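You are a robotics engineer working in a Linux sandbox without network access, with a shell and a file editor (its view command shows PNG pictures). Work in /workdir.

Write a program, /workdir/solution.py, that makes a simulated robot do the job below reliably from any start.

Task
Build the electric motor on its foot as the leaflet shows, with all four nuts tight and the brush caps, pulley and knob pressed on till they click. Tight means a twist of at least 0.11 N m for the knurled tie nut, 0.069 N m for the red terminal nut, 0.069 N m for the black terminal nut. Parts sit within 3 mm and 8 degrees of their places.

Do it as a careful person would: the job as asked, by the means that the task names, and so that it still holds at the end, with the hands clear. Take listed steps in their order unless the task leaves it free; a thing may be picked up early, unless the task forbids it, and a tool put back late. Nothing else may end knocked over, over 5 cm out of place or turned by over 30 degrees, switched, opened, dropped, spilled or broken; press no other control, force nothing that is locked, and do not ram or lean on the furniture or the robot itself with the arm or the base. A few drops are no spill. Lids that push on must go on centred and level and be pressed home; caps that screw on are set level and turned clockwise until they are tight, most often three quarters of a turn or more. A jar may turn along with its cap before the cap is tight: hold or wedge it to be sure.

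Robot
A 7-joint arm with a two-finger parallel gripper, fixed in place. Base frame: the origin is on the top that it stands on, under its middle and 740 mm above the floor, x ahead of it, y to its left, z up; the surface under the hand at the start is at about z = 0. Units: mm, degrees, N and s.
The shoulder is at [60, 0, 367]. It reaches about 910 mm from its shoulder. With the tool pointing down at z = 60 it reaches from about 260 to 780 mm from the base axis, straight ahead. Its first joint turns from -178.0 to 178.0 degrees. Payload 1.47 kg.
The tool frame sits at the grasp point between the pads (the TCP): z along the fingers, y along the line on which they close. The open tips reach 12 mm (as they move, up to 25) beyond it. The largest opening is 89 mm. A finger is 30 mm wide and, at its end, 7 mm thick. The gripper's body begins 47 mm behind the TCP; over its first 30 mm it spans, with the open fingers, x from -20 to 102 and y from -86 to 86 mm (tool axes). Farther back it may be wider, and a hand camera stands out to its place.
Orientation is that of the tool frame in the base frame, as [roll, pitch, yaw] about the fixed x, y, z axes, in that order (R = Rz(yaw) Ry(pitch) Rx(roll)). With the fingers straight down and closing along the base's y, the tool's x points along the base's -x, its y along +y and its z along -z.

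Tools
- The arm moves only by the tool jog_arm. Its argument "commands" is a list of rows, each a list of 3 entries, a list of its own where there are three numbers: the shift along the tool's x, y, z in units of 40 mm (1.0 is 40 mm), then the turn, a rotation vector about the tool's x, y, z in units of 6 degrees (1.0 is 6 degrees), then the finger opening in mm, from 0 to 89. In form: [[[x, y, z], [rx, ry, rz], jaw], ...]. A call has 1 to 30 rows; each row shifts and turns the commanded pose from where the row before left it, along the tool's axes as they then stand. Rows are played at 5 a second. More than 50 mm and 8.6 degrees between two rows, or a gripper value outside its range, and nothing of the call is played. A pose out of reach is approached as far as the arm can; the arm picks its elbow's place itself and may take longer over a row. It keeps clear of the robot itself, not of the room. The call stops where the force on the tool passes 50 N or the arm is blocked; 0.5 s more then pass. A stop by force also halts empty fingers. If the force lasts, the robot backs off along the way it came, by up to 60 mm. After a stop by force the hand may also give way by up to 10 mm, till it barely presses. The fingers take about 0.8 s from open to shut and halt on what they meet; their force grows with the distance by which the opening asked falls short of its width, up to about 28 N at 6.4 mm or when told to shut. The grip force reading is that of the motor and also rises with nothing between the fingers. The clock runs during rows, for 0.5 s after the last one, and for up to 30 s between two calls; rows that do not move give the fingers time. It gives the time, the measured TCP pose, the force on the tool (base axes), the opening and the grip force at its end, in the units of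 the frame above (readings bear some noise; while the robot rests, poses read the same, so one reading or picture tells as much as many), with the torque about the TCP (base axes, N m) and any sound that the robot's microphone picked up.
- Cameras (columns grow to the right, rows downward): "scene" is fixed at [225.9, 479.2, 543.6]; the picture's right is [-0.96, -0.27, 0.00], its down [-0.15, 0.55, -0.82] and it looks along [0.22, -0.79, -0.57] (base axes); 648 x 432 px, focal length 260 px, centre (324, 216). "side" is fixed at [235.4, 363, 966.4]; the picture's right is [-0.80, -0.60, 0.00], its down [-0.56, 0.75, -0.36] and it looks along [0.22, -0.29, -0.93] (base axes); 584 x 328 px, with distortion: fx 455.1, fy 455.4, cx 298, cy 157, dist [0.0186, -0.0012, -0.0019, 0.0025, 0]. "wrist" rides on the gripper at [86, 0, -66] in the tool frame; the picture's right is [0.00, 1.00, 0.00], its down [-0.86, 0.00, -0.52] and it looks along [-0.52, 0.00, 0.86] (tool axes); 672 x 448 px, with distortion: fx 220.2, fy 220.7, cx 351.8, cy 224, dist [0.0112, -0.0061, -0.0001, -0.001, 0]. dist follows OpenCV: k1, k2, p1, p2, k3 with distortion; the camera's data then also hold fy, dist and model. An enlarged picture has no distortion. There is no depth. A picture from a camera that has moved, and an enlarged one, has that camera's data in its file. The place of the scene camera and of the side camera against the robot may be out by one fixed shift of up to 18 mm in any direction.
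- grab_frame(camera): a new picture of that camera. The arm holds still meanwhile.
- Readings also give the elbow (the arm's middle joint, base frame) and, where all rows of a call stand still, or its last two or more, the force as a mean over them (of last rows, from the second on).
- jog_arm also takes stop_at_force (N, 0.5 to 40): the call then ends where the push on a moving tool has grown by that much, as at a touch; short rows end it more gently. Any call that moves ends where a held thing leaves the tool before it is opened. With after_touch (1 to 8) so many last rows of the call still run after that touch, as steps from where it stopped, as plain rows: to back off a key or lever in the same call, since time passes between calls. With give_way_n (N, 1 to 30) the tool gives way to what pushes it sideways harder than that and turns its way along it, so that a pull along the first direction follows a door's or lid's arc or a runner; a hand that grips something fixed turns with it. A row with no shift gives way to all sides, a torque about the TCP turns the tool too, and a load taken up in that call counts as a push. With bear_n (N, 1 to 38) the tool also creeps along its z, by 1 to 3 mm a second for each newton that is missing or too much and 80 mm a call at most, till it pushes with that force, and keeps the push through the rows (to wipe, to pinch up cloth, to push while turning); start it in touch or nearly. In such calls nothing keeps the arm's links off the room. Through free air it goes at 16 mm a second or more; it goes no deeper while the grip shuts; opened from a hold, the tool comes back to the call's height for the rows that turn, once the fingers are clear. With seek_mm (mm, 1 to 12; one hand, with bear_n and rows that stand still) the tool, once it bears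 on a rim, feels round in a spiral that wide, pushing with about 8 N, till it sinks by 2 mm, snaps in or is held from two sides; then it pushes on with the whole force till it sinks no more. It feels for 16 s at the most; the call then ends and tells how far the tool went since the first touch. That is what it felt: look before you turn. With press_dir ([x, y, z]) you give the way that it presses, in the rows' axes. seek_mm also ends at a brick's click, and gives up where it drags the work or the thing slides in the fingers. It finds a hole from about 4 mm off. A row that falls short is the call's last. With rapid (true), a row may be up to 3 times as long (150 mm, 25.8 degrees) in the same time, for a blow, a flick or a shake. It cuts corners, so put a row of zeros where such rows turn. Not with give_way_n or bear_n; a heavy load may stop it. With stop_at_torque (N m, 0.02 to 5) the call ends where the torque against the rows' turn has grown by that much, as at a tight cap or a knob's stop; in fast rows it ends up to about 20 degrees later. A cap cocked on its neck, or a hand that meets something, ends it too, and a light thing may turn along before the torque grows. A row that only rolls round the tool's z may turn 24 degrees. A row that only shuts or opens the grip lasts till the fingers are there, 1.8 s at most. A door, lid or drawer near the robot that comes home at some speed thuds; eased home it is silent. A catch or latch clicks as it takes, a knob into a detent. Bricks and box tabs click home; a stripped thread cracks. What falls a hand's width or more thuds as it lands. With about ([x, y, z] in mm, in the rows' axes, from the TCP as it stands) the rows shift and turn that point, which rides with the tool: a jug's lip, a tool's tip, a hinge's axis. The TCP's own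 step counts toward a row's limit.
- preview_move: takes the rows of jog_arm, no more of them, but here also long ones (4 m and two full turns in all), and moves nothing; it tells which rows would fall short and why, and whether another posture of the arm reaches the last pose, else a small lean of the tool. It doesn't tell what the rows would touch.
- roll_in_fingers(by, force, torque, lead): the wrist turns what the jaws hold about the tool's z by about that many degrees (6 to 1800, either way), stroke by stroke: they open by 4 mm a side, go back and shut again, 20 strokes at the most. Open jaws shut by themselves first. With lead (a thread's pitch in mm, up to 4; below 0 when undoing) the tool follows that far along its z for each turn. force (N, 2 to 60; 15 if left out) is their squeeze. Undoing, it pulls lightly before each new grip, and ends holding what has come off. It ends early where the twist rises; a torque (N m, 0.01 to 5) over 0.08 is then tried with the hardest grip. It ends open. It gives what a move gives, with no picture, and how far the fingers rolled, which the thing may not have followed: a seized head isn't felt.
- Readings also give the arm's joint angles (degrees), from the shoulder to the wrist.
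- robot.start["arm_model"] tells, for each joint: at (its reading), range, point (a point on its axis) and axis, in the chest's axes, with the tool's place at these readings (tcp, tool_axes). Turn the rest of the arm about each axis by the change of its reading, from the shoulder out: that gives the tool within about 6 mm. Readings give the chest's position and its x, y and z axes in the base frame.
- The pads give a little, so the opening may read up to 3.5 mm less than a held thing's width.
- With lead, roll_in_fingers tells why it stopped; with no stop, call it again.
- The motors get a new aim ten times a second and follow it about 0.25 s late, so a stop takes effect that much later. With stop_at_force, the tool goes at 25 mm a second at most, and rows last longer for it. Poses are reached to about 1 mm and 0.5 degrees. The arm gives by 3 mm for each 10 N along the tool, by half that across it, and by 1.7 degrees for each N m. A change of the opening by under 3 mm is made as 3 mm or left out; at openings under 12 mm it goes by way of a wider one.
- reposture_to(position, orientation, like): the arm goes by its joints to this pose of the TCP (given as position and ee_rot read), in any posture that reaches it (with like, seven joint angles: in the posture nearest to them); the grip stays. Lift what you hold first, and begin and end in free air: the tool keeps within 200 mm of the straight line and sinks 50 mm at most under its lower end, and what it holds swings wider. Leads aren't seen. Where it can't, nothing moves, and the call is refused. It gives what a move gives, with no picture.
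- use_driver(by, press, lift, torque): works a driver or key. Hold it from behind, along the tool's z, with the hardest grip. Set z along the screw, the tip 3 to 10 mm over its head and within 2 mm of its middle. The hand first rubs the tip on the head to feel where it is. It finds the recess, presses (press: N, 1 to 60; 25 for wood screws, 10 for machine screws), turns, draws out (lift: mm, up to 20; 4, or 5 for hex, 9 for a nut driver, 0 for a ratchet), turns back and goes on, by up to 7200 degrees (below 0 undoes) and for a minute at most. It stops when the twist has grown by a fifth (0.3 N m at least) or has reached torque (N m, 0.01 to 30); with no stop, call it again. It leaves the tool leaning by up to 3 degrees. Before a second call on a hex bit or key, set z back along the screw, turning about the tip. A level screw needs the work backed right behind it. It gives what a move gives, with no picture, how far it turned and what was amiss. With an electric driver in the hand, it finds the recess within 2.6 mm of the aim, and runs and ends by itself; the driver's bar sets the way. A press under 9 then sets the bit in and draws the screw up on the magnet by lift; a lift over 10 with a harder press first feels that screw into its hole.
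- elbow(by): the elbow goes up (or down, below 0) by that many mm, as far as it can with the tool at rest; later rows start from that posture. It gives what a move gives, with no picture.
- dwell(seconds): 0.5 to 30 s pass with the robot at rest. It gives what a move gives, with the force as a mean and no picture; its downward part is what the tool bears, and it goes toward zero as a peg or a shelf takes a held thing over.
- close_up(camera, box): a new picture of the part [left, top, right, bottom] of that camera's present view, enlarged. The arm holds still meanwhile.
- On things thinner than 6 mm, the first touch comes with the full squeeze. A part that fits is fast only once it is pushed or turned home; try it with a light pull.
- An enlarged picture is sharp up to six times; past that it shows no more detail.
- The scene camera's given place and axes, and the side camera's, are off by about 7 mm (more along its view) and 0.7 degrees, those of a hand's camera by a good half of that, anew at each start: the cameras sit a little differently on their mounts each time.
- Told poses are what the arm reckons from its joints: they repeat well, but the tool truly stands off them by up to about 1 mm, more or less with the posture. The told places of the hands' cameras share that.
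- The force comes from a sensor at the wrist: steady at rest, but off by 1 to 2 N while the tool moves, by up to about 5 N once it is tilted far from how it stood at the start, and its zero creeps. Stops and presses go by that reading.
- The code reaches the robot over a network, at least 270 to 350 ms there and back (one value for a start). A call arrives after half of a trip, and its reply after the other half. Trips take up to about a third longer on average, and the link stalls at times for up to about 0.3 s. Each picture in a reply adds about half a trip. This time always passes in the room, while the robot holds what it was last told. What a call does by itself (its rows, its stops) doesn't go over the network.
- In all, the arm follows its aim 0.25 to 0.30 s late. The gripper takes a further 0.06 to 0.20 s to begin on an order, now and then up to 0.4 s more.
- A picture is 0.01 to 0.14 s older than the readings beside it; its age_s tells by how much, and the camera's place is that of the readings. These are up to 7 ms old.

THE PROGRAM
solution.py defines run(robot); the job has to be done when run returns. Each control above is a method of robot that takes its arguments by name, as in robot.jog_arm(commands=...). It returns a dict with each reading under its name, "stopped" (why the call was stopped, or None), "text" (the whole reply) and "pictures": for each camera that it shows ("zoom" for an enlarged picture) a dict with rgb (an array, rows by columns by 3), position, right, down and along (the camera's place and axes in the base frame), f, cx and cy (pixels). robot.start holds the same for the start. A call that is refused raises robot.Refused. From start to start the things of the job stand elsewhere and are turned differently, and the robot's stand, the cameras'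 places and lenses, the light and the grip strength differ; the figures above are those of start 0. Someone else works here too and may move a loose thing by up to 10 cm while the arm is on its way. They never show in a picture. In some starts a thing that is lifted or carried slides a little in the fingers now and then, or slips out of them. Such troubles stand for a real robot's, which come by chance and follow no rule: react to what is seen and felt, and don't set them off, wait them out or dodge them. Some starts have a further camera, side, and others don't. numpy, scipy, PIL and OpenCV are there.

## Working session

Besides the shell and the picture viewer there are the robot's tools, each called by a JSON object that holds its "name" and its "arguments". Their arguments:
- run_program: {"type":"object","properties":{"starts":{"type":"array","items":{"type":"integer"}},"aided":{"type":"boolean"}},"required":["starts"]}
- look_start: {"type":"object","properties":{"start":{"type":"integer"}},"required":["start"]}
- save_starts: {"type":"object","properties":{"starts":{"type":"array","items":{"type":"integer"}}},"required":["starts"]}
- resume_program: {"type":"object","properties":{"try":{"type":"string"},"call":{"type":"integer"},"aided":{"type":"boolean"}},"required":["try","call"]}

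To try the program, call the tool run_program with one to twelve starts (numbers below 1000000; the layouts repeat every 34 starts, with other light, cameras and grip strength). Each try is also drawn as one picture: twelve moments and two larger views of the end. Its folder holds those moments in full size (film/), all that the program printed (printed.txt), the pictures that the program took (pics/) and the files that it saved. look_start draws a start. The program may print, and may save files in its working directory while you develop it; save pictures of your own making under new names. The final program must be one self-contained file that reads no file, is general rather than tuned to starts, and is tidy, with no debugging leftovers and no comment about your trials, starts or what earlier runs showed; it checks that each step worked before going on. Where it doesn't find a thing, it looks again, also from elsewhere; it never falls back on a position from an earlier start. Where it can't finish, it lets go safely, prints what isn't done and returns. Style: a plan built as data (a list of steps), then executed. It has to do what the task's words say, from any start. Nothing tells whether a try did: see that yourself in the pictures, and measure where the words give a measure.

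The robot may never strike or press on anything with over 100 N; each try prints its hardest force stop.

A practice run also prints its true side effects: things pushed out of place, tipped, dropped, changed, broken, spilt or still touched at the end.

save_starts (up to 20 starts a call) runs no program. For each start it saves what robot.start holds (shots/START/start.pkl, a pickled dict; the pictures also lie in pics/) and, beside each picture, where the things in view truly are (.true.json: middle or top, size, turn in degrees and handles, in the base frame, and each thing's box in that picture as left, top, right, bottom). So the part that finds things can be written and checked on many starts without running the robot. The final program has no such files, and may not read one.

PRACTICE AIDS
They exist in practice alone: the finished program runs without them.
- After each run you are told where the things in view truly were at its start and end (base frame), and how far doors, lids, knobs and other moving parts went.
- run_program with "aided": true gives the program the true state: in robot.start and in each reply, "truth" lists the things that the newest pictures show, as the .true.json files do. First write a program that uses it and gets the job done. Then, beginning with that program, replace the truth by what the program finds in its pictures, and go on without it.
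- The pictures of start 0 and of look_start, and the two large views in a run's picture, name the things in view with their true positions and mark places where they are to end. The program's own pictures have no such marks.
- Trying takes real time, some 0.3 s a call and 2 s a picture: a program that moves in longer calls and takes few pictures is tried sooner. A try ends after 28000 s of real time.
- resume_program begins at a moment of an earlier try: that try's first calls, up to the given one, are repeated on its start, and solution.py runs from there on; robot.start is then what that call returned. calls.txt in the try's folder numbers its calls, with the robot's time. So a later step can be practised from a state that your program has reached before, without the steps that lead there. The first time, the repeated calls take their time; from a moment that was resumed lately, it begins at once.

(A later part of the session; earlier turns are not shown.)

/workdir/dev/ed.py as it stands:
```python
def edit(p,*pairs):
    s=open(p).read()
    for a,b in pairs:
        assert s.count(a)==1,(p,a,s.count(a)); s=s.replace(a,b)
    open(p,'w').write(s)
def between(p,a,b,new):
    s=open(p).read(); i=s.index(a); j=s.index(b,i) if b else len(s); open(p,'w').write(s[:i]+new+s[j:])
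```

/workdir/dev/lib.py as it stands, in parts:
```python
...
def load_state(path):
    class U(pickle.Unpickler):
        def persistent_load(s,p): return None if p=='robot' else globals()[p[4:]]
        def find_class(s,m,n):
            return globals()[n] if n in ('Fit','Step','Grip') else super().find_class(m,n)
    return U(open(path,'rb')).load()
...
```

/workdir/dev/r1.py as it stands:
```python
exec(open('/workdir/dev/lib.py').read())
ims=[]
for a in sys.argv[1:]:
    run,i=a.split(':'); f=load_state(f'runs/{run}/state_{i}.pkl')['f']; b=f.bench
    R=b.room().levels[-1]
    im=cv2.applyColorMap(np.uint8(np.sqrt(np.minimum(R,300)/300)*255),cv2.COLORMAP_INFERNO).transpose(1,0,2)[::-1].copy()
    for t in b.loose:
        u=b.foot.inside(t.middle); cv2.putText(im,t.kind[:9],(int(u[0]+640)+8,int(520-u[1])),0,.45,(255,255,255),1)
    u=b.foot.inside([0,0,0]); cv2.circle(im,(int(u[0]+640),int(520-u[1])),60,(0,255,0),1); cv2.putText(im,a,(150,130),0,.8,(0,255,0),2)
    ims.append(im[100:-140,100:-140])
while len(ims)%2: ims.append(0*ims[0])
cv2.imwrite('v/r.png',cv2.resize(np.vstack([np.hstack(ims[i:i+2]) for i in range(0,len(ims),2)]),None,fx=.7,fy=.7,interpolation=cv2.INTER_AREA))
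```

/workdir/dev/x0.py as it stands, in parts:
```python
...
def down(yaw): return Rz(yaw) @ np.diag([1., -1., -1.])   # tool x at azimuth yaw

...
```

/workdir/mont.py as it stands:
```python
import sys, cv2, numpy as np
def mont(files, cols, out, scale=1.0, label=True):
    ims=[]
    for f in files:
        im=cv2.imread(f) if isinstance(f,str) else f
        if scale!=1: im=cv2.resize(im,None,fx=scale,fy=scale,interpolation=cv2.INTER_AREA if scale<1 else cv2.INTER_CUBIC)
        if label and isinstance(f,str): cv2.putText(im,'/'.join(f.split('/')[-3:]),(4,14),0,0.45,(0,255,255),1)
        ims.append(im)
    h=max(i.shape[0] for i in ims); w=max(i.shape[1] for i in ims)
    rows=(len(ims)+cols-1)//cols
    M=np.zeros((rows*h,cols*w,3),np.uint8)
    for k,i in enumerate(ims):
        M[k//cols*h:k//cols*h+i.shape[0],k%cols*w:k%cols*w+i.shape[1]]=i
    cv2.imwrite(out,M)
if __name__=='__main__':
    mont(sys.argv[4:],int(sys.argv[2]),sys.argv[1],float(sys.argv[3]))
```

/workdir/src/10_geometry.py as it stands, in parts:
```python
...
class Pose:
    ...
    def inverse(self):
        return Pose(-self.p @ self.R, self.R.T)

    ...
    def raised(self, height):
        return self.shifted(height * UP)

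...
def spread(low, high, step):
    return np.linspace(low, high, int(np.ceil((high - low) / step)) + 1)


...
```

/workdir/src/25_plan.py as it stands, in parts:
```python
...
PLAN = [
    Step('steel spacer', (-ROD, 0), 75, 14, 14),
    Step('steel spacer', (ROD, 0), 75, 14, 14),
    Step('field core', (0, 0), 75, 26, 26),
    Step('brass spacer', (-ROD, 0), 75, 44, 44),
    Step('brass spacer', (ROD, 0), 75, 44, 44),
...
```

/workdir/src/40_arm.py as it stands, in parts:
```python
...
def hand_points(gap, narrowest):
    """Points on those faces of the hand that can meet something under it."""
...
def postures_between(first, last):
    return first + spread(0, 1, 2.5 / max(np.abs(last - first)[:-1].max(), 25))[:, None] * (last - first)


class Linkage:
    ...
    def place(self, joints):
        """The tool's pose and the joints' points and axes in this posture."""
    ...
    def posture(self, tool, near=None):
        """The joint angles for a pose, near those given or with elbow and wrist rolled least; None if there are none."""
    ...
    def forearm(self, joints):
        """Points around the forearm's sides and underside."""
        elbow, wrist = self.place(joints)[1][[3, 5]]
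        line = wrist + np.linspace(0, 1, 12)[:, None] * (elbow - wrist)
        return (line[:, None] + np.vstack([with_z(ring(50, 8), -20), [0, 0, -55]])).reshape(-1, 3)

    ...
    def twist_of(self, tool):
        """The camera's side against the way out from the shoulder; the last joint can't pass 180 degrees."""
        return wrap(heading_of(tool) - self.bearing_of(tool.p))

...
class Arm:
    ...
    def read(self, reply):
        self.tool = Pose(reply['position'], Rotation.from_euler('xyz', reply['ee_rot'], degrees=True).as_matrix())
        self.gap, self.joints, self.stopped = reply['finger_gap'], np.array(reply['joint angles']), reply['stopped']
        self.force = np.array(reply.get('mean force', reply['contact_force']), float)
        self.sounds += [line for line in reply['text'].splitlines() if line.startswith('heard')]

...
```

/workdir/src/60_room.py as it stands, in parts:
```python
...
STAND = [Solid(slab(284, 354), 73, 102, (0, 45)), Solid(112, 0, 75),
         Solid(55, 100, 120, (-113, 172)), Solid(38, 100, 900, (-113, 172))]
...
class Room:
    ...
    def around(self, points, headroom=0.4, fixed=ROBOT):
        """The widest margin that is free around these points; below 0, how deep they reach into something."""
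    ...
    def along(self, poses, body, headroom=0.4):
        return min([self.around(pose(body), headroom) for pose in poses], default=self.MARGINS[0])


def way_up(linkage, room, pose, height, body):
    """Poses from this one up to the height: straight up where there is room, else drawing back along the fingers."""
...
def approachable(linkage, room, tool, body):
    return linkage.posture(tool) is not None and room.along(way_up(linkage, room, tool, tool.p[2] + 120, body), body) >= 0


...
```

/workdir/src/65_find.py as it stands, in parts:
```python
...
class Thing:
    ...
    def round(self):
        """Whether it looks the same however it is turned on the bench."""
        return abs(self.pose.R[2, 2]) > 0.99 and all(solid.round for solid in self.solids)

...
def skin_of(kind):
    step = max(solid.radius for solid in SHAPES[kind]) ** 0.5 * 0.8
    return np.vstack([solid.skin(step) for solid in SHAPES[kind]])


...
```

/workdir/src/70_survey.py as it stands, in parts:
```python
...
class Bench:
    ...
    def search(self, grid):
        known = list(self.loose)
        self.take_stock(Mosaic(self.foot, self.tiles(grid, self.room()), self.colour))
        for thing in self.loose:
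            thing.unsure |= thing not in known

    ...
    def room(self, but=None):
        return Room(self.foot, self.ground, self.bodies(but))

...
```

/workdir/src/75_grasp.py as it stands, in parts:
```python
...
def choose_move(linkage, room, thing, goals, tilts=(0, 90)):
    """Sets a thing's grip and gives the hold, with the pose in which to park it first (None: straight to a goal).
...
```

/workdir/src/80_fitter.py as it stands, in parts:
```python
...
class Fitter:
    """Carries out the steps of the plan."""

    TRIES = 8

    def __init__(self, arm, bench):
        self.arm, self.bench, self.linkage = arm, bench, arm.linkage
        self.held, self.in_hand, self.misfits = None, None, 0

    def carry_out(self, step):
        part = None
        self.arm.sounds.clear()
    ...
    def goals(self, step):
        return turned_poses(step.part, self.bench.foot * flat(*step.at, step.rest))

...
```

{"name": "run_program", "arguments": {"starts": [98,99,100,101,114,130,131,156]}}

```text
start 98: the program ran to its end; ended at 2492 s after 1027 calls; force stops 0; side effects: none; picture: runs/039_start98/film.png
truly, at the start (base frame, mm): steel spacer middle [190.0, 440.0, 6.0], turned 80.0 degrees; brass spacer middle [531.0, 81.0, 8.0], turned 69.0 degrees; steel spacer middle [266.0, 213.0, 6.0], turned 129.0 degrees; brass spacer middle [613.0, 226.0, 8.0], turned -48.0 degrees; field core middle [302.0, 318.0, 9.0], turned -4.0 degrees; field coil middle [382.0, 59.0, 22.0], turned -1.0 degrees; motor armature middle [391.0, 437.0, 43.0], turned 1.0 degrees; brush plate middle [713.0, 300.0, 15.0], turned -31.0 degrees; carbon brush middle [284.0, 409.0, 16.0], turned 16.0 degrees; carbon brush middle [321.0, 420.0, 16.0], turned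 16.0 degrees; copper switch wheel middle [519.0, 377.0, 6.0], turned 6.0 degrees; knurled tie nut middle [691.0, 441.0, 5.0], turned 171.0 degrees; knurled tie nut middle [484.0, 196.0, 5.0], turned 54.0 degrees; brush cap middle [571.0, 164.0, 8.0], turned -154.0 degrees; brush cap middle [788.0, 393.0, 8.0], turned 150.0 degrees; teal motor pulley middle [557.0, 435.0, 7.0], turned 49.0 degrees
truly, at the end (base frame, mm): steel spacer middle [542.0, 297.0, 20.0], turned 25.0 degrees; brass spacer middle [542.0, 297.0, 52.0], turned 90.0 degrees; steel spacer middle [458.0, 297.0, 20.0], turned 119.0 degrees; brass spacer middle [458.0, 296.0, 52.0], turned -29.0 degrees; field core middle [500.0, 310.0, 35.0], turned 0.0 degrees; field coil middle [500.0, 338.0, 36.0], turned 0.0 degrees; motor armature middle [500.0, 297.0, 59.0], turned -19.0 degrees; brush plate middle [500.0, 296.0, 65.0], turned 0.0 degrees; copper switch wheel middle [548.0, 244.0, 23.0], turned -102.0 degrees; knurled tie nut middle [542.0, 297.0, 68.0], turned 156.0 degrees; knurled tie nut middle [458.0, 297.0, 68.0], turned -18.0 degrees; brush cap middle [500.0, 309.0, 74.0], turned -87.0 degrees; brush cap middle [500.0, 284.0, 75.0], turned -149.0 degrees; teal motor pulley middle [500.0, 297.0, 99.0], turned 37.0 degrees; cream switch knob middle [548.0, 245.0, 36.0], turned -101.0 degrees; red terminal nut middle [442.0, 245.0, 25.0], turned 113.0 degrees
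The steel spacer: it is not where it was.
The switch knob: the arm was held up on its way.
The motor is built.

start 99: the program ran to its end; ended at 2424 s after 1012 calls; force stops 0; side effects: none; picture: runs/039_start99/film.png
truly, at the start (base frame, mm): steel spacer middle [421.0, 130.0, 6.0], turned -97.0 degrees; brass spacer middle [332.0, 122.0, 8.0], turned 73.0 degrees; steel spacer middle [369.0, 34.0, 6.0], turned 90.0 degrees; brass spacer middle [649.0, 354.0, 8.0], turned -168.0 degrees; field core middle [632.0, 169.0, 9.0], turned -137.0 degrees; field coil middle [759.0, 355.0, 22.0], turned -21.0 degrees; motor armature middle [449.0, 301.0, 43.0], turned -13.0 degrees; brush plate middle [336.0, -82.0, 15.0], turned -134.0 degrees; copper switch wheel middle [196.0, -37.0, 6.0], turned -154.0 degrees; knurled tie nut middle [479.0, 232.0, 5.0], turned -56.0 degrees; knurled tie nut middle [533.0, 231.0, 5.0], turned -43.0 degrees; brush cap middle [424.0, -50.0, 8.0], turned -2.0 degrees; brush cap middle [288.0, 73.0, 8.0], turned 108.0 degrees; teal motor pulley middle [529.0, -77.0, 7.0], turned -113.0 degrees; cream switch knob middle [539.0, 313.0, 7.0], turned 122.0 degrees; red terminal nut middle [242.0, 84.0, 6.0], turned 114.0 degrees
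truly, at the end (base frame, mm): steel spacer middle [523.0, 103.0, 20.0], turned -46.0 degrees; brass spacer middle [523.0, 102.0, 52.0], turned 63.0 degrees; steel spacer middle [463.0, 43.0, 20.0], turned 80.0 degrees; brass spacer middle [464.0, 43.0, 52.0], turned 150.0 degrees; field core middle [502.0, 63.0, 35.0], turned -135.0 degrees; field coil middle [522.0, 44.0, 36.0], turned -135.0 degrees; motor armature middle [493.0, 73.0, 59.0], turned -44.0 degrees; brush plate middle [493.0, 73.0, 65.0], turned -135.0 degrees; copper switch wheel middle [422.0, 76.0, 23.0], turned -144.0 degrees; knurled tie nut middle [523.0, 103.0, 68.0], turned -77.0 degrees; knurled tie nut middle [463.0, 43.0, 68.0], turned -110.0 degrees; brush cap middle [502.0, 64.0, 74.0], turned -41.0 degrees; brush cap middle [484.0, 82.0, 74.0], turned 112.0 degrees; teal motor pulley middle [493.0, 73.0, 99.0], turned -113.0 degrees; cream switch knob middle [422.0, 76.0, 36.0], turned 86.0 degrees; red terminal nut middle [497.0, 151.0, 25.0], turned 176.0 degrees
The tie nut: it is not where it was.
The brush cap: the arm was held up on its way.
The motor is built.

start 100: the program ran to its end; ended at 2255 s after 914 calls; force stops 0; side effects: none; picture: runs/039_start100/film.png
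truly, at the start (base frame, mm): steel spacer middle [168.0, -397.0, 6.0], turned 5.0 degrees; brass spacer middle [281.0, -207.0, 8.0], turned 132.0 degrees; steel spacer middle [106.0, -398.0, 6.0], turned 18.0 degrees; brass spacer middle [333.0, -424.0, 8.0], turned -157.0 degrees; field core middle [72.0, -296.0, 9.0], turned -5.0 degrees; field coil middle [319.0, -339.0, 22.0], turned -105.0 degrees; motor armature middle [345.0, -70.0, 43.0], turned -61.0 degrees; brush plate middle [266.0, -666.0, 15.0], turned -52.0 degrees; carbon brush middle [374.0, -235.0, 16.0], turned -121.0 degrees; carbon brush middle [354.0, -268.0, 16.0], turned -121.0 degrees; copper switch wheel middle [367.0, -485.0, 6.0], turned -23.0 degrees; knurled tie nut middle [174.0, -546.0, 5.0], turned -44.0 degrees; knurled tie nut middle [254.0, -279.0, 5.0], turned 76.0 degrees; brush cap middle [159.0, -690.0, 8.0], turned 114.0 degrees; brush cap middle [43.0, -695.0, 8.0], turned -132.0 degrees; teal motor pulley middle [85.0, -569.0, 7.0], turned 17.0 degrees
truly, at the end (base frame, mm): steel spacer middle [248.0, -408.0, 20.0], turned -55.0 degrees; brass spacer middle [247.0, -492.0, 52.0], turned 102.0 degrees; steel spacer middle [247.0, -492.0, 20.0], turned 28.0 degrees; brass spacer middle [247.0, -408.0, 52.0], turned 133.0 degrees; field core middle [260.0, -450.0, 35.0], turned -90.0 degrees; field coil middle [289.0, -450.0, 36.0], turned -90.0 degrees; motor armature middle [247.0, -450.0, 59.0], turned -120.0 degrees; brush plate middle [247.0, -450.0, 65.0], turned -90.0 degrees; copper switch wheel middle [195.0, -498.0, 23.0], turned -83.0 degrees; knurled tie nut middle [247.0, -408.0, 68.0], turned -20.0 degrees; knurled tie nut middle [247.0, -492.0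, 68.0], turned 66.0 degrees; brush cap middle [260.0, -450.0, 74.0], turned 174.0 degrees; brush cap middle [234.0, -450.0, 74.0], turned -59.0 degrees; teal motor pulley middle [247.0, -450.0, 99.0], turned 36.0 degrees; cream switch knob middle [195.0, -498.0, 36.0], turned 40.0 degrees; red terminal nut middle [195.0, -392.0, 25.0], turned -136.0 degrees
The field core: it is not where it was.
The motor is built.

start 101: the program ran to its end; ended at 2262 s after 903 calls; force stops 0; side effects: none; picture: runs/039_start101/film.png
truly, at the start (base frame, mm): steel spacer middle [463.0, 346.0, 6.0], turned 33.0 degrees; brass spacer middle [206.0, -24.0, 8.0], turned -137.0 degrees; steel spacer middle [509.0, 231.0, 6.0], turned 68.0 degrees; brass spacer middle [139.0, 341.0, 8.0], turned -76.0 degrees; field core middle [229.0, 225.0, 9.0], turned 167.0 degrees; field coil middle [49.0, 333.0, 22.0], turned 98.0 degrees; motor armature middle [284.0, 33.0, 43.0], turned -149.0 degrees; brush plate middle [625.0, 269.0, 15.0], turned 0.0 degrees; copper switch wheel middle [379.0, 304.0, 6.0], turned 99.0 degrees; knurled tie nut middle [352.0, 28.0, 5.0], turned 9.0 degrees; knurled tie nut middle [557.0, 329.0, 5.0], turned -53.0 degrees; brush cap middle [586.0, 416.0, 8.0], turned -70.0 degrees; brush cap middle [566.0, 36.0, 8.0], turned 105.0 degrees; teal motor pulley middle [670.0, 124.0, 7.0], turned -167.0 degrees; cream switch knob middle [300.0, 114.0, 7.0], turned -96.0 degrees; red terminal nut middle [501.0, -33.0, 6.0], turned 21.0 degrees
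truly, at the end (base frame, mm): steel spacer middle [442.0, 197.0, 20.0], turned 150.0 degrees; brass spacer middle [358.0, 197.0, 52.0], turned -96.0 degrees; steel spacer middle [358.0, 197.0, 20.0], turned 108.0 degrees; brass spacer middle [442.0, 197.0, 52.0], turned -86.0 degrees; field core middle [400.0, 210.0, 35.0], turned -1.0 degrees; field coil middle [400.0, 238.0, 36.0], turned -180.0 degrees; motor armature middle [400.0, 197.0, 59.0], turned -129.0 degrees; brush plate middle [401.0, 197.0, 65.0], turned 0.0 degrees; copper switch wheel middle [448.0, 145.0, 23.0], turned 28.0 degrees; knurled tie nut middle [358.0, 197.0, 68.0], turned 18.0 degrees; knurled tie nut middle [442.0, 197.0, 68.0], turned -64.0 degrees; brush cap middle [401.0, 184.0, 74.0], turned 22.0 degrees; brush cap middle [401.0, 210.0, 74.0], turned -173.0 degrees; teal motor pulley middle [400.0, 197.0, 99.0], turned -147.0 degrees; cream switch knob middle [448.0, 145.0, 36.0], turned -96.0 degrees; red terminal nut middle [342.0, 145.0, 25.0], turned 53.0 degrees
The steel spacer: it is not where it was.
The motor is built.

start 114: the program ran to its end; ended at 2296 s after 926 calls; force stops 0; side effects: none; picture: runs/039_start114/film.png
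truly, at the start (base frame, mm): steel spacer middle [502.0, -39.0, 6.0], turned 86.0 degrees; brass spacer middle [529.0, 9.0, 8.0], turned 81.0 degrees; steel spacer middle [262.0, 38.0, 6.0], turned 107.0 degrees; brass spacer middle [584.0, -28.0, 8.0], turned 1.0 degrees; field core middle [376.0, -37.0, 9.0], turned 136.0 degrees; field coil middle [235.0, -235.0, 22.0], turned 155.0 degrees; motor armature middle [343.0, 171.0, 43.0], turned -44.0 degrees; brush plate middle [625.0, -186.0, 15.0], turned -81.0 degrees; carbon brush middle [460.0, 75.0, 16.0], turned -36.0 degrees; carbon brush middle [491.0, 53.0, 16.0], turned -36.0 degrees; copper switch wheel middle [325.0, -155.0, 6.0], turned 1.0 degrees; knurled tie nut middle [333.0, -339.0, 5.0], turned -24.0 degrees; knurled tie nut middle [745.0, -268.0, 5.0], turned -6.0 degrees; brush cap middle [534.0, -67.0, 8.0], turned 18.0 degrees; brush cap middle [644.0, -92.0, 8.0], turned -164.0 degrees; teal motor pulley middle [499.0, -265.0, 7.0], turned -119.0 degrees
truly, at the end (base frame, mm): steel spacer middle [464.0, -114.0, 20.0], turned -4.0 degrees; brass spacer middle [523.0, -174.0, 52.0], turned 51.0 degrees; steel spacer middle [523.0, -174.0, 20.0], turned 67.0 degrees; brass spacer middle [463.0, -114.0, 52.0], turned 1.0 degrees; field core middle [502.0, -135.0, 35.0], turned -45.0 degrees; field coil middle [522.0, -115.0, 36.0], turned -45.0 degrees; motor armature middle [493.0, -144.0, 59.0], turned -93.0 degrees; brush plate middle [493.0, -144.0, 65.0], turned -45.0 degrees; copper switch wheel middle [490.0, -214.0, 23.0], turned -39.0 degrees; knurled tie nut middle [463.0, -114.0, 68.0], turned 5.0 degrees; knurled tie nut middle [523.0, -173.0, 68.0], turned -17.0 degrees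; brush cap middle [502.0, -135.0, 74.0], turned -2.0 degrees; brush cap middle [484.0, -153.0, 74.0], turned -114.0 degrees; teal motor pulley middle [493.0, -144.0, 99.0], turned -81.0 degrees; cream switch knob middle [490.0, -214.0, 36.0], turned -61.0 degrees; red terminal nut middle [415.0, -139.0, 25.0], turned 2.0 degrees
The pulley: the fingers did not close on it.
The motor is built.

start 130: the program ran to its end; ended at 2311 s after 926 calls; force stops 0; side effects: none; picture: runs/039_start130/film.png
truly, at the start (base frame, mm): steel spacer middle [429.0, 523.0, 6.0], turned -115.0 degrees; brass spacer middle [176.0, 274.0, 8.0], turned -16.0 degrees; steel spacer middle [258.0, 98.0, 6.0], turned -55.0 degrees; brass spacer middle [417.0, 702.0, 8.0], turned -97.0 degrees; field core middle [94.0, 606.0, 9.0], turned -23.0 degrees; field coil middle [142.0, 432.0, 22.0], turned -175.0 degrees; motor armature middle [234.0, 495.0, 43.0], turned -44.0 degrees; brush plate middle [338.0, 135.0, 15.0], turned -98.0 degrees; carbon brush middle [328.0, 514.0, 16.0], turned -61.0 degrees; carbon brush middle [347.0, 481.0, 16.0], turned -61.0 degrees; copper switch wheel middle [195.0, 121.0, 6.0], turned 178.0 degrees; knurled tie nut middle [214.0, 167.0, 5.0], turned -116.0 degrees; knurled tie nut middle [374.0, 31.0, 5.0], turned -161.0 degrees; brush cap middle [404.0, 353.0, 8.0], turned 64.0 degrees; brush cap middle [400.0, 238.0, 8.0], turned 166.0 degrees; teal motor pulley middle [408.0, 305.0, 7.0], turned -93.0 degrees
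truly, at the end (base frame, mm): steel spacer middle [297.0, 258.0, 20.0], turned -116.0 degrees; brass spacer middle [297.0, 342.0, 52.0], turned -26.0 degrees; steel spacer middle [297.0, 342.0, 20.0], turned -35.0 degrees; brass spacer middle [297.0, 258.0, 52.0], turned -108.0 degrees; field core middle [310.0, 300.0, 35.0], turned -90.0 degrees; field coil middle [338.0, 300.0, 36.0], turned 90.0 degrees; motor armature middle [297.0, 300.0, 59.0], turned -64.0 degrees; brush plate middle [297.0, 300.0, 65.0], turned -90.0 degrees; copper switch wheel middle [245.0, 252.0, 23.0], turned -153.0 degrees; knurled tie nut middle [297.0, 342.0, 68.0], turned -102.0 degrees; knurled tie nut middle [297.0, 258.0, 68.0], turned -134.0 degrees; brush cap middle [310.0, 300.0, 74.0], turned 4.0 degrees; brush cap middle [284.0, 300.0, 74.0], turned 156.0 degrees; teal motor pulley middle [297.0, 300.0, 99.0], turned -84.0 degrees; cream switch knob middle [245.0, 252.0, 36.0], turned 3.0 degrees; red terminal nut middle [245.0, 358.0, 25.0], turned -131.0 degrees
The motor is built.

start 131: the program ran to its end; ended at 2187 s after 899 calls; force stops 0; side effects: none; picture: runs/039_start131/film.png
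truly, at the start (base frame, mm): steel spacer middle [642.0, -219.0, 6.0], turned -20.0 degrees; brass spacer middle [337.0, -154.0, 8.0], turned -16.0 degrees; steel spacer middle [611.0, -28.0, 6.0], turned -36.0 degrees; brass spacer middle [300.0, -192.0, 8.0], turned 144.0 degrees; field core middle [477.0, -67.0, 9.0], turned -48.0 degrees; field coil middle [633.0, -156.0, 22.0], turned 6.0 degrees; motor armature middle [758.0, -439.0, 43.0], turned -108.0 degrees; brush plate middle [217.0, -261.0, 15.0], turned 179.0 degrees; copper switch wheel middle [345.0, -308.0, 6.0], turned -83.0 degrees; knurled tie nut middle [179.0, -378.0, 5.0], turned 148.0 degrees; knurled tie nut middle [435.0, -354.0, 5.0], turned -135.0 degrees; brush cap middle [243.0, -205.0, 8.0], turned -95.0 degrees; brush cap middle [132.0, -163.0, 8.0], turned 83.0 degrees; teal motor pulley middle [549.0, -212.0, 7.0], turned 86.0 degrees; cream switch knob middle [711.0, -78.0, 7.0], turned 131.0 degrees; red terminal nut middle [243.0, -103.0, 6.0], turned -46.0 degrees
truly, at the end (base frame, mm): steel spacer middle [492.0, -247.0, 20.0], turned -31.0 degrees; brass spacer middle [492.0, -247.0, 52.0], turned 4.0 degrees; steel spacer middle [408.0, -247.0, 20.0], turned -76.0 degrees; brass spacer middle [408.0, -247.0, 52.0], turned 144.0 degrees; field core middle [450.0, -260.0, 35.0], turned 180.0 degrees; field coil middle [450.0, -288.0, 36.0], turned 0.0 degrees; motor armature middle [450.0, -247.0, 59.0], turned -98.0 degrees; brush plate middle [450.0, -247.0, 65.0], turned -180.0 degrees; copper switch wheel middle [402.0, -195.0, 23.0], turned -113.0 degrees; knurled tie nut middle [408.0, -247.0, 68.0], turned -166.0 degrees; knurled tie nut middle [492.0, -247.0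, 68.0], turned -117.0 degrees; brush cap middle [450.0, -260.0, 75.0], turned -95.0 degrees; brush cap middle [450.0, -234.0, 74.0], turned 63.0 degrees; teal motor pulley middle [450.0, -247.0, 99.0], turned 36.0 degrees; cream switch knob middle [402.0, -195.0, 36.0], turned 112.0 degrees; red terminal nut middle [508.0, -195.0, 25.0], turned 4.0 degrees
The motor is built.

start 156: the program ran to its end; ended at 2939 s after 1300 calls; force stops 0; side effects: none; picture: runs/039_start156/film.png
truly, at the start (base frame, mm): steel spacer middle [3.0, 475.0, 6.0], turned 75.0 degrees; brass spacer middle [200.0, 167.0, 8.0], turned -76.0 degrees; steel spacer middle [314.0, 223.0, 6.0], turned -33.0 degrees; brass spacer middle [454.0, 171.0, 8.0], turned 57.0 degrees; field core middle [224.0, 307.0, 9.0], turned -160.0 degrees; field coil middle [60.0, 253.0, 22.0], turned -100.0 degrees; motor armature middle [340.0, 419.0, 18.0], turned -2.0 degrees; brush plate middle [544.0, 228.0, 15.0], turned 37.0 degrees; carbon brush middle [157.0, 408.0, 16.0], turned -10.0 degrees; carbon brush middle [194.0, 402.0, 16.0], turned -10.0 degrees; copper switch wheel middle [314.0, 423.0, 6.0], turned 86.0 degrees; knurled tie nut middle [429.0, 76.0, 5.0], turned 160.0 degrees; knurled tie nut middle [538.0, 50.0, 5.0], turned -166.0 degrees; brush cap middle [650.0, 377.0, 8.0], turned 35.0 degrees; brush cap middle [651.0, 435.0, 8.0], turned -26.0 degrees; teal motor pulley middle [323.0, 160.0, 7.0], turned -171.0 degrees
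truly, at the end (base frame, mm): steel spacer middle [443.0, 297.0, 20.0], turned 15.0 degrees; brass spacer middle [442.0, 296.0, 52.0], turned -57.0 degrees; steel spacer middle [359.0, 297.0, 20.0], turned -34.0 degrees; brass spacer middle [358.0, 296.0, 52.0], turned 77.0 degrees; field core middle [400.0, 309.0, 35.0], turned 0.0 degrees; field coil middle [400.0, 338.0, 36.0], turned 0.0 degrees; motor armature middle [400.0, 297.0, 59.0], turned -20.0 degrees; brush plate middle [400.0, 297.0, 65.0], turned 0.0 degrees; copper switch wheel middle [448.0, 245.0, 23.0], turned 116.0 degrees; knurled tie nut middle [358.0, 297.0, 68.0], turned 179.0 degrees; knurled tie nut middle [442.0, 297.0, 68.0], turned -150.0 degrees; brush cap middle [400.0, 310.0, 74.0], turned 96.0 degrees; brush cap middle [400.0, 284.0, 74.0], turned 24.0 degrees; teal motor pulley middle [400.0, 297.0, 99.0], turned -161.0 degrees; cream switch knob middle [448.0, 245.0, 36.0], turned 14.0 degrees; red terminal nut middle [342.0, 245.0, 25.0], turned -72.0 degrees
The field coil: the arm was held up on its way.
The field coil: the arm was held up on its way.
The field coil: the way is blocked.
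The field coil: the hand has no room at its place.
The field coil: the hand has no room at its place.
The carbon brush: the arm was held up on its way.
The motor is built.
```

```bash
cd /workdir; sed -n '/STEP 5 /,/STEP 7 /p' runs/039_start156/trace.txt | cut -c1-230 | grep -v "grip field coil.*tilt 0 lean 0 world 0" | head -90; grep -A12 -B4 "did not close" runs/039_start114/trace.txt | cut -c1-200
```

```text
#197 t366 STEP 5 field coil sounds 
#197 t366   grip field coil at [-339.  -44.    0.] tilt 0 lean 28 world 28 twist -11 margin 6 touch 21.0 PARK [-400.  160.    0.] tilt 0 fall 0.0
#201 t374   fit pick o021 sup 0.7 n 252 d [-0.06  0.51  0.  ] [0.   0.   0.15]
#207 t384   fit pick o022 sup 0.52 n 230 d [-0.37 -0.63  0.  ] [ 0.    0.   -0.68]
#212 t391   gauge carry field coil o023 rise 0.0 clarity 0.64 
#214 t396    play {'stop_at_force': 3} part [-400.08  159.77    0.12] F [0.2 0.2 0. ] gap 24.0 stopped in row 8: the force  
#229 t420   EXAMINE field coil True o026 views 3 clarity 0.82 at [-399.86  159.67    0.  ] lean 0.0 was [-400.  160.    0.] 0.0 paint 0.93
#233 t430   fit pick o027 sup 0.92 n 274 d [ 0.13 -0.17  0.  ] [-0.    0.   -0.15]
#238 t438   fit pick o028 sup 0.85 n 252 d [-0.28 -0.41  0.  ] [ 0.  -0.   0.1]
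#241 t444 TROUBLE the arm was held up on its way in swing travel carry [-212.  154.  126.] 48.8 the held thing left the tool; the commanded pose is now the measured one
#242 t445    play {} part [-205.09  152.44   72.7 ] F [ 0.52  0.06 -0.13] gap 52.0 None 
#259 t468 stock missing [] low [('armature', [-63.0, 79.0, 18.0], 90), ('field coil', [-303.0, 195.0, 0.0], 0)]
#271 t501   EXAMINE field coil False o031 views 3 clarity 0.1 at [-303.17  194.86    0.  ] lean 0.0 was [-303.17  194.86    0.  ] 0.0 paint 0.92
#287 t531 stock missing [] low [('armature', [-63.0, 79.0, 18.0], 90), ('field coil', [-288.0, 178.0, 12.0], 90)]
#299 t561   EXAMINE field coil True o034 views 3 clarity 0.73 at [-289.32  176.16   12.03] lean 90.0 was [-288.5   178.32   12.  ] 90.0 paint 0.91
#299 t561   grip field coil at [-289.  176.   12.] tilt 90 lean 90 world 0 twist 69 margin 12 touch 17.25 PARK [-342.  191.   12.] tilt 90 fall 0.08
#303 t580   fit pick o035 sup 0.86 n 286 d [-0.25 -0.12  0.  ] [-0.   -0.    0.12]
#306 t588    play {'stop_at_force': 3} part [-320.47  189.99   18.  ] F [ 0.7 -0.2  2.6] gap 73.6 None 
#310 t593   fit pick o036 sup 0.85 n 246 d [-0.32 -0.88  0.  ] [ 0.   0.  -0.1]
#315 t600   gauge carry field coil o037 rise 0.0 clarity 0.74 
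#317 t605    play {'stop_at_force': 3} part [-340.79  191.48   12.07] F [ 0.5 -0.2 -0.2] gap 59.2 stopped in row 9: the force  
#332 t627   EXAMINE field coil True o040 views 3 clarity 0.72 at [-341.22  191.55   12.07] lean 90.0 was [-341.54  190.68   12.  ] 90.0 paint 0.91
#332 t627   grip field coil at [-341.  192.   12.] tilt 90 lean 45 world 45 twist -64 margin 12 touch 17.0 PARK [-360.  180.    0.] tilt 0 fall 0.0
#336 t636   fit pick o041 sup 0.81 n 160 d [-0.45 -0.16  0.  ] [-0.   -0.    0.05]
#339 t644    play {'stop_at_force': 3} part [-376.75  170.93   23.5 ] F [ 0.2 -0.3  2.2] gap 73.2 None 
#344 t650   fit pick o042 sup 0.99 n 159 d [0.13 0.13 0.  ] [ 0.    0.   -0.07]
#349 t664   gauge carry field coil o043 rise -0.5 clarity 0.84 
#351 t669    play {'stop_at_force': 3} part [-358.91  179.3     0.73] F [ 0.   0.2 -0.2] gap 59.2 stopped in row 8: the force  
#366 t692   EXAMINE field coil True o046 views 3 clarity 0.8 at [-359.07  178.75    0.  ] lean 0.0 was [-360.  180.    0.] 0.0 paint 0.95
#370 t699   fit pick o047 sup 0.98 n 274 d [-0.24  0.15  0.  ] [-0.    0.   -0.01]
#374 t706   fit pick o048 sup 0.89 n 227 d [0.17 0.17 0.  ] [ 0.   -0.    0.01]
#377 t712 TROUBLE the arm was held up on its way in swing travel carry [-230.  168.  127.] 50.8 the held thing left the tool; the commanded pose is now the measured one
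#378 t713    play {} part [-238.57  169.53   73.  ] F [ 0.32 -0.08  0.02] gap 50.8 None 
#395 t736 stock missing [] low [('armature', [-63.0, 79.0, 18.0], 90), ('field coil', [-275.0, 155.0, 12.0], 90)]
#407 t760   EXAMINE field coil True o051 views 3 clarity 0.8 at [-274.9   154.48   12.02] lean 90.0 was [-274.72  154.54   12.  ] 90.0 paint 0.93
#407 t760   grip field coil at [-275.  154.   12.] tilt 90 lean 55 world 35 twist -36 margin 6 touch 5.5 PARK [-360.  180.    3.] tilt 0 fall 2.88
#411 t768   fit pick o052 sup 0.98 n 160 d [-0.26 -0.25  0.  ] [ 0.   -0.   -0.16]
#414 t777    play {'stop_at_force': 3} part [-308.89  114.1    23.6 ] F [ 0.1 -0.1  0.2] gap 72.4 stopped in row 13: the force 
#417 t780   fit pick o053 sup 1.0 n 159 d [0.42 0.07 0.  ] [0.   0.   0.16]
#418 t782 TROUBLE the way is blocked in plan_route travel carry [-309.  114.   39.] 59.2 None
#421 t789 TROUBLE the hand has no room at its place in insert set_part carry_out [-309.  114.  180.] 59.2 None
#424 t794 TROUBLE the hand has no room at its place in insert set_part carry_out [-309.  114.  215.] 59.2 None
#431 t806   gauge carry field coil o054 rise 0.5 clarity 0.75 
#433 t812    play {'stop_at_force': 3} part [-360.37  202.02   12.31] F [ 0.  -0.1  0. ] gap 59.2 stopped in row 10: the force 
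#448 t835   EXAMINE field coil True o057 views 3 clarity 0.77 at [-360.76  202.11   12.01] lean 90.0 was [-360.03  201.33   12.01] 90.0 paint 0.88
#448 t835   grip field coil at [-361.  202.   12.] tilt 90 lean 45 world 45 twist -2 margin 12 touch 17.0 PARK [-360.  180.    0.] tilt 0 fall 0.0
#452 t844   fit pick o058 sup 0.94 n 160 d [-0.07 -0.34  0.  ] [ 0.   -0.   -0.04]
#455 t852    play {'stop_at_force': 3} part [-360.64  161.45   23.5 ] F [0.5 0.1 1.2] gap 73.2 None 
#460 t858   fit pick o059 sup 0.99 n 160 d [-0.74  0.29  0.  ] [-0.    0.    0.02]
#466 t876   gauge carry field coil o060 rise -1.0 clarity 0.86 
#468 t881    play {'stop_at_force': 3} part [-359.65  180.05    0.69] F [ 0.3  0.4 -0.4] gap 59.2 stopped in row 8: the force  
#483 t904   EXAMINE field coil True o063 views 3 clarity 0.81 at [-359.8   179.39    0.  ] lean 0.0 was [-360.  180.    0.] 0.0 paint 0.94
#487 t911   fit pick o064 sup 0.93 n 274 d [0.32 0.25 0.  ] [ 0.   -0.    0.01]
#493 t920   fit pick o065 sup 0.9 n 226 d [-0.14  0.07  0.  ] [-0.    0.   -0.27]
#498 t929   gauge carry field coil o066 rise 0.0 clarity 0.76 
#499 t932    play {'stop_at_force': 6} part [ 1.23 40.87 42.3 ] F [ 0.9 -0.1  0.2] gap 59.2 stopped in row 6: the force  
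#500 t933    play {'stop_at_force': 4} part [ 1.12 40.87 42.2 ] F [0.3 0.1 0.2] gap 59.2 stopped in row 4: the force  
#501 t942    play {'bear_n': 4, 'seek_mm': 2} part [-0.26 41.32 13.89] F [0.32 0.3  0.86] gap 59.2 stopped in row 3: it sank an 
#502 t943    play {'stop_at_force': 4} part [ 0.24 41.73 13.79] F [-0.2 -0.5  2.5] gap 59.2 None 
#505 t946   gauge check field coil o067 rise 0.5 clarity 0.77 
#505 t946 STEP 6 armature sounds 
#517 t965   EXAMINE armature True o070 views 3 clarity 0.58 at [-62.01  79.27  17.92] lean 90.0 was [-62.53  79.36  17.92] 90.0 paint 0.8
#517 t965   grip armature at [-62.  79.  18.] tilt 90 lean 110 world 20 twist 30 margin 12 touch 20.25 PARK [-317.  157.   18.] tilt 90 fall 0.0
#521 t982   fit pick o071 sup 0.55 n 189 d [-0.49 -0.31  0.  ] [ 0.   -0.   -1.22]
#526 t990   fit pick o072 sup 0.73 n 15 d [-0.03 -0.36  0.  ] [-0.    0.    0.03]
#531 t998   gauge carry armature o073 rise 1.0 clarity 0.69 
#533 t1003    play {'stop_at_force': 3} part [-317.1   157.84   17.75] F [ 0.5  0.3 -0.4] gap 4.0 stopped in row 8: the force  
#548 t1025   EXAMINE armature True o076 views 3 clarity 0.62 at [-317.53  157.3    17.92] lean 90.0 was [-317.02  156.98   17.92] 90.0 paint 0.72
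#548 t1025   grip armature at [-318.  157.   18.] tilt 90 lean 62 world 28 twist 42 margin 3 touch 27.25
#552 t1036   fit pick o077 sup 0.8 n 235 d [-0.46  0.19  0.  ] [-0.   -0.    0.01]
#556 t1043   fit pick o078 sup 0.56 n 27 d [-0.33  0.27  0.  ] [0.   0.   0.34]
#561 t1053   gauge carry armature o079 rise -3.0 clarity 0.66 SLIDE
#566 t1065    play {'stop_at_force': 4} part [-0.7  1.1 21.9] F [ 0.   0.3 -0.3] gap 4.0 stopped in row 19: the force 
#567 t1070    play {'bear_n': 4, 'seek_mm': 2} part [ 0.4  -0.16 14.12] F [-0.64 -0.49  1.48] gap 4.0 stopped in row 3: it sank an 
#568 t1071    play {'stop_at_force': 4} part [ 0.32 -0.25 14.09] F [ 0.2  0.3 -0.1] gap 4.0 None 
#571 t1075   fit check o080 sup 0.92 n 59 d [-0.13 -0.2  -0.11] [0.25 0.05 0.  ]
#571 t1075   gauge check armature o081 rise -0.5 clarity 0.78 
#571 t1075 STEP 7 brush plate sounds 
#553 t1320   gauge check brush cap o061 rise 0.5 clarity 0.84 
#553 t1320 STEP 14 pulley sounds ['heard: snap']
#553 t1320   grip pulley at [ 91. -82.   0.] tilt 0 lean 0 world 0 twist -44 margin 6 touch 7.5
#557 t1329   fit pick o062 sup 0.79 n 222 d [0.07 0.04 0.  ] [0. 0. 0.]
#560 t1336 TROUBLE the fingers did not close on it in close_on pick set_part [ 91. -82.  26.] 18.0 None
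#578 t1363 stock missing [] low []
#590 t1386   EXAMINE pulley True o065 views 3 clarity 0.69 at [  44.39 -170.33    0.  ] lean 0.0 was [  44.45 -170.27    0.  ] 0.0 paint 0.49
#590 t1386   grip pulley at [  44. -170.    0.] tilt 0 lean 0 world 0 twist -4 margin 12 touch 7.5
#594 t1394   fit pick o066 sup 0.74 n 221 d [-0.05  0.42  0.  ] [0. 0. 0.]
#598 t1402   fit pick o067 sup 0.68 n 204 d [0.4  0.24 0.  ] [0. 0. 0.]
#603 t1409   gauge carry pulley o068 rise 0.0 clarity 0.64 
#605 t1416    play {'stop_at_force': 4} part [ 0.48  0.06 93.5 ] F [-1.3  0.   0.6] gap 26.0 stopped in row 16: the force 
#608 t1419   gauge check pulley o069 rise -0.5 clarity 0.69 
#613 t1429    play {'stop_at_force': 4} part [  0.26   0.33 131.3 ] F [-1.6 -0.2  0.9] gap 0.0 stopped in row 8: the force  
#614 t1432    play {'bear_n': 12} part [  1.04   0.4  130.8 ] F [-4.52  0.44 10.94] gap 0.0 None 
#615 t1434    play {'bear_n': 18} part [  1.46   0.82 129.9 ] F [-7.02  1.4  17.29] gap 0.0 None ['heard: snap']
#616 t1436    play {} part [ -0.45   0.05 141.4 ] F [-1.2 -0.6 -0.2] gap 0.0 None ['heard: snap']
```

```bash
cd /workdir && grep -A1 "^#418 " runs/039_start156/calls_full.txt | cut -c1-600; cat > dev/g4.py <<'E'
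exec(open('/workdir/dev/lib.py').read())
run='039_start156'; f=load_state(f'runs/{run}/state_5.pkl')['f']; b=f.bench; L=f.linkage; step=PLAN[5]
th=load_state(f'runs/{run}/examine_051.pkl')['thing']; b.loose=[t for t in b.loose if t.kind!=th.kind]+[th]
hand,park=choose_move(L,b.room(th),th,f.goals(step)); b.loose.remove(th); room=b.room()
start=(th.pose*hand).raised(12); goal=(park*hand).raised(22); body=np.vstack([hand_points(60,59),hand.inverse()(skin_of(th.kind))])
import re
l=[x for x in open(f'runs/{run}/calls_full.txt').read().split('\n#') if x.startswith('418 ')][0]
J=np.array(eval(re.search(r'joint angles: (\[.*?\])',l).group(1))); print(J, L.posture(start), L.twist_of(start), L.twist_of(goal), start.p, goal.p, start.lean, goal.lean)
for h in spread(60,370,40):
    up=[start]+way_up(L,room,start,h,body); down=way_up(L,room,goal,h,body)[::-1]+[goal]
    a,c=L.posture(up[-1],J),L.posture(down[0]); 
    print(round(h),a,c, None if a is None or c is None else [(round(float(room.around(L.place(j)[0](body),16))),round(float(room.around(L.forearm(j),16,STAND)))) for j in postures_between(a,c)])
E
python3 dev/g4.py; python3 dev/r1.py 039_start156:5
```

```text
#418 jog_arm {'commands': 3, 'stop_at_force': 15}
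   time: 782.0 | position: [90.8, 411.1, 38.8] | ee_rot: [179.9, -34.9, 50.1] | contact_force: [0.0, 0.1, -1.4] | ft_torque: [0.0, -0.01, -0.03] | finger_gap: 59.2 | gripper_force: 18.3 | joint angles: [84.8, 28.2, 5.5, 140.0, -123.3, 28.8, 159.6] | elbow: [72.0, 183.9, 601.0] | joints allow a turn about the tool's z of: [20.0, -140.0]
[  84.8   28.2    5.5  140.  -123.3   28.8  159.6] [128.37  43.39 -19.45 149.74  36.25 -32.09  31.45] -35.7106840244208 100.86088264710344 [ 91.43 411.26  39.15] [ 25.74 473.35  77.67] 144.99996658680263 125.00000000000001
60 [  84.7    23.8     5.27  141.84 -119.78   27.16  155.75] [130.93  41.63 -17.56 117.04 -56.36  53.33 -31.35] [(12, 12), (12, 12), (12, 12), (12, 12), (12, 12), (12, 12), (12, 12), (12, 12), (0, 12), (-2, 12), (-5, 12), (-7, 12), (-9, 12), (-10, 12), (-11, 12), (-12, 12), (-12, 12), (-12, 6), (-12, 0), (-11, -5), (-9, -12), (-7, -18), (-5, -25), (-2, -32), (12, -37), (12, -31), (12, -30)]
99 [  83.99   15.72    5.09  145.05 -111.94   24.22  146.61] [129.51  37.94 -15.91 118.28 -57.15  55.61 -32.51] [(12, 12), (12, 12), (12, 12), (12, 12), (12, 12), (12, 12), (12, 12), (12, 12), (12, 12), (12, 12), (12, 12), (12, 12), (12, 12), (12, 12), (12, 12), (12, 6), (12, 3), (12, -3), (12, -11), (12, -18), (12, -25), (12, -30), (12, -28)]
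138 [  82.92    7.57    5.34  148.14 -101.62   21.92  134.99] [127.05  31.54 -12.97 120.06 -57.86  59.68 -35.14] [(12, 12), (12, 12), (12, 12), (12, 12), (12, 12), (12, 12), (12, 12), (12, 12), (12, 12), (12, 12), (12, 12), (12, 12), (12, 12), (12, 12), (12, 3), (12, -3), (12, -11), (12, -18), (12, -25)]
176 [ 82.73  -0.59   5.16 151.09 -88.53  20.64 120.99] [124.79  25.66 -10.13 121.16 -57.87  63.62 -38.28] [(12, 12), (12, 12), (12, 12), (12, 12), (12, 12), (12, 12), (12, 12), (12, 12), (12, 12), (12, 12), (12, 12), (12, 12), (12, 12), (12, 12), (12, 12), (12, 3), (12, -3), (12, -10), (12, -19)]
215 [ 85.93  -8.51   2.56 153.45 -73.73  21.55 105.83] [122.93  20.33  -7.68 121.56 -57.32  67.37 -41.84] [(12, 12), (12, 12), (12, 12), (12, 12), (12, 12), (12, 12), (12, 12), (12, 12), (12, 12), (12, 12), (12, 12), (12, 12), (12, 12), (12, 12), (12, 12), (12, 12), (12, 3), (12, 0), (12, -8), (12, -16)]
254 [ 94.07 -15.63  -3.88 154.12 -61.67  26.15  93.31] [121.61  15.58  -5.77 121.25 -56.44  70.98 -45.69] [(12, 12), (12, 12), (12, 12), (12, 12), (12, 12), (12, 12), (12, 12), (12, 12), (12, 12), (12, 12), (12, 12), (12, 12), (12, 12), (12, 12), (12, 12), (12, 6), (12, 0), (12, -7), (12, -12)]
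292 [101.99 -21.74  -9.59 152.8  -54.37  33.07  85.12] [120.62  11.43  -4.2  120.2  -55.45  74.55 -49.69] [(12, 12), (12, 12), (12, 12), (12, 12), (12, 12), (12, 12), (12, 12), (12, 12), (12, 12), (12, 12), (12, 12), (12, 12), (12, 12), (12, 12), (12, 3), (12, 0), (12, -4), (12, -12)]
331 [107.78 -25.28 -13.23 149.02 -49.9   39.95  79.6 ] [119.92   7.9   -2.94 118.41 -54.51  78.12 -53.77] [(12, 12), (12, 12), (12, 12), (12, 12), (12, 12), (12, 12), (12, 12), (12, 12), (12, 12), (12, 12), (12, 12), (12, 12), (12, 6), (12, 6), (12, -1), (12, -8), (12, -11)]
370 [109.28 -23.41 -13.77 141.53 -45.24  44.14  74.11] [119.46   5.04  -1.96 115.88 -53.71  81.72 -57.87] [(12, 12), (12, 12), (12, 12), (12, 12), (12, 12), (12, 12), (12, 12), (12, 12), (12, 12), (12, 12), (12, 12), (12, 12), (12, 6), (12, 3), (12, 0), (12, -8), (12, -14)]
```

View /workdir/v/r.png

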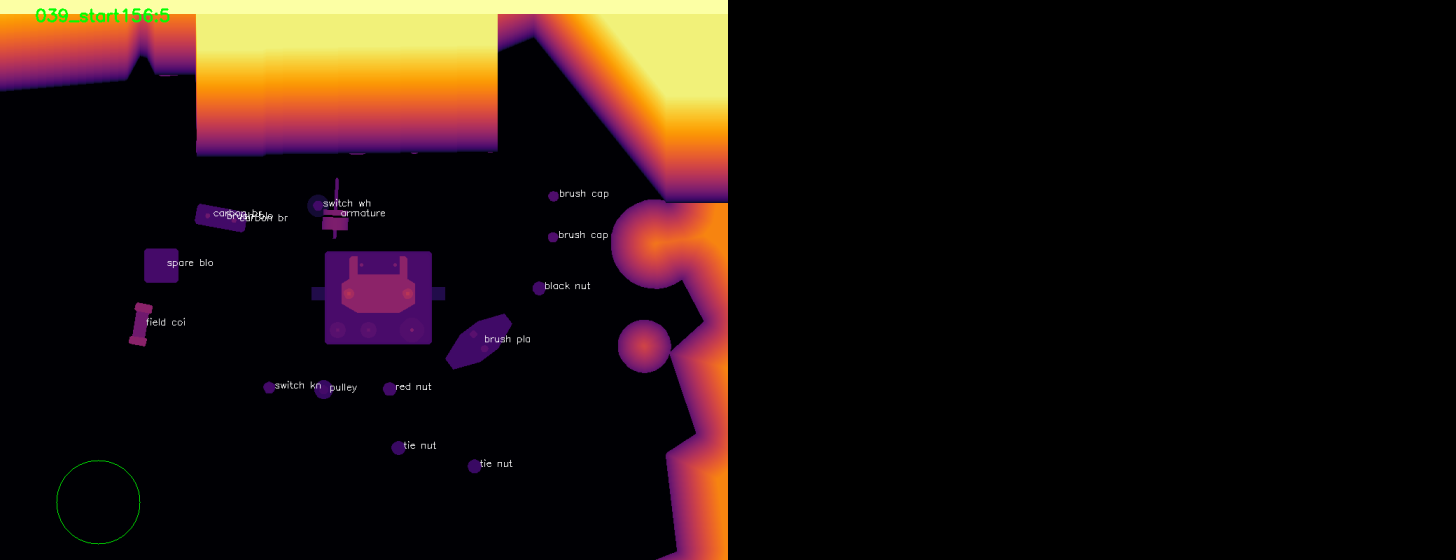

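```bash
cd /workdir && cat > /tmp/e.py <<'E'
exec(open('/workdir/dev/ed.py').read())
edit('src/60_room.py',('''    return linkage.posture(tool) is not None and room.along(way_up(linkage, room, tool, tool.p[2] + 120, body), body) >= 0
''','''    """Whether the arm can come down to this pose."""
    if linkage.posture(tool) is None:
        return False
    way = way_up(linkage, room, tool, tool.p[2] + 120, body)
    above = linkage.posture(way[-1])
    return room.along(way, body) >= 0 and above is not None and room.around(linkage.forearm(above), 16, STAND) > -4
'''))
edit('src/80_fitter.py',('TRIES = 8','TRIES = 12'))
E
python3 /tmp/e.py
for d in runs/03[1-49]_*; do grep -E "STEP|left the tool|slipped" $d/trace.txt | grep -B1 -E "TROUBLE" | grep -v "^--" | awk -v d=${d#runs/} '/STEP/{s=$5" "$6} /TROUBLE/{print d, s, $0}' | sed -E 's/TROUBLE.* in (\w+ \w+ \w+) \[/\1 [/; s/(stopped|the held).*//' ; done | cut -c1-150
```

```text
031_start69 steel spacer #121 t214 swing travel carry [-276.  100.  145.] 6.1 
031_start69 tie nut #401 t903 swing travel carry [ 91. -38. 125.] 10.7 
031_start70 steel spacer #126 t221 go travel carry [-344.  119.  121.] 6.0 
031_start72 field coil #208 t388 go travel carry [-186. -211.  145.] 51.1 
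031_start72 tie nut #307 t569 go travel carry [-76.  96.  45.] 11.2 
031_start73 tie nut #364 t843 swing travel carry [ 42.  -0. 122.] 11.5 
032_start78 field coil #212 t395 go travel carry [-238. -239.  145.] 48.8 
032_start78 carbon brush #497 t1188 swing travel carry [-11.  24. 168.] 0.0 
032_start80 field coil #207 t391 swing travel carry [ -66. -195.  153.] 50.8 
032_start81 steel spacer #106 t180 mind_hold thread insert [-42.   1.  68.] 5.2 
032_start81 carbon brush #462 t1158 go travel carry [-184.  117.  164.] 0.0 
033_start87 steel spacer #106 t173 go swing travel [   2. -200.   71.] 5.1 
033_start87 steel spacer #153 t259 mind_hold thread insert [-42.  -0.  54.] 5.1 
033_start87 red nut #800 t1836 go travel carry [283. -24. 155.] 10.9 
033_start88 steel spacer #126 t226 swing travel carry [-156.  147.  160.] 6.1 
033_start88 field core #306 t559 swing travel carry [-154.   26.  122.] 44.1 
034_start91 switch wheel #838 t2116 swing travel carry [119. -86. 108.] 4.5 
034_start95 armature sounds #223 t426 go travel carry [-277.  -91.  170.] 0.0 
034_start97 brush plate #287 t522 go travel carry [232.  13. 135.] 39.6 
034_start97 brush plate #330 t596 go travel carry [233.  30.  51.] 39.6 
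034_start97 brush plate #380 t687 mind_hold thread insert [  0.   0. 121.] 39.6 
034_start97 brush plate #416 t763 mind_hold thread insert [-0.  2. 86.] 42.0 
034_start97 carbon brush #649 t1457 swing travel carry [-122.   52.  177.] 0.0 
039_start156 field coil #241 t444 swing travel carry [-212.  154.  126.] 48.8 
039_start156 field coil #377 t712 swing travel carry [-230.  168.  127.] 50.8 
039_start156 carbon brush #806 t1783 swing travel carry [-10. -11. 167.] 0.0 
039_start98 switch knob #903 t2256 swing travel carry [ -9. -40. 147.] 8.2 
039_start99 brush cap #555 t1312 swing travel carry [ 44. -61. 176.] 6.0 
```

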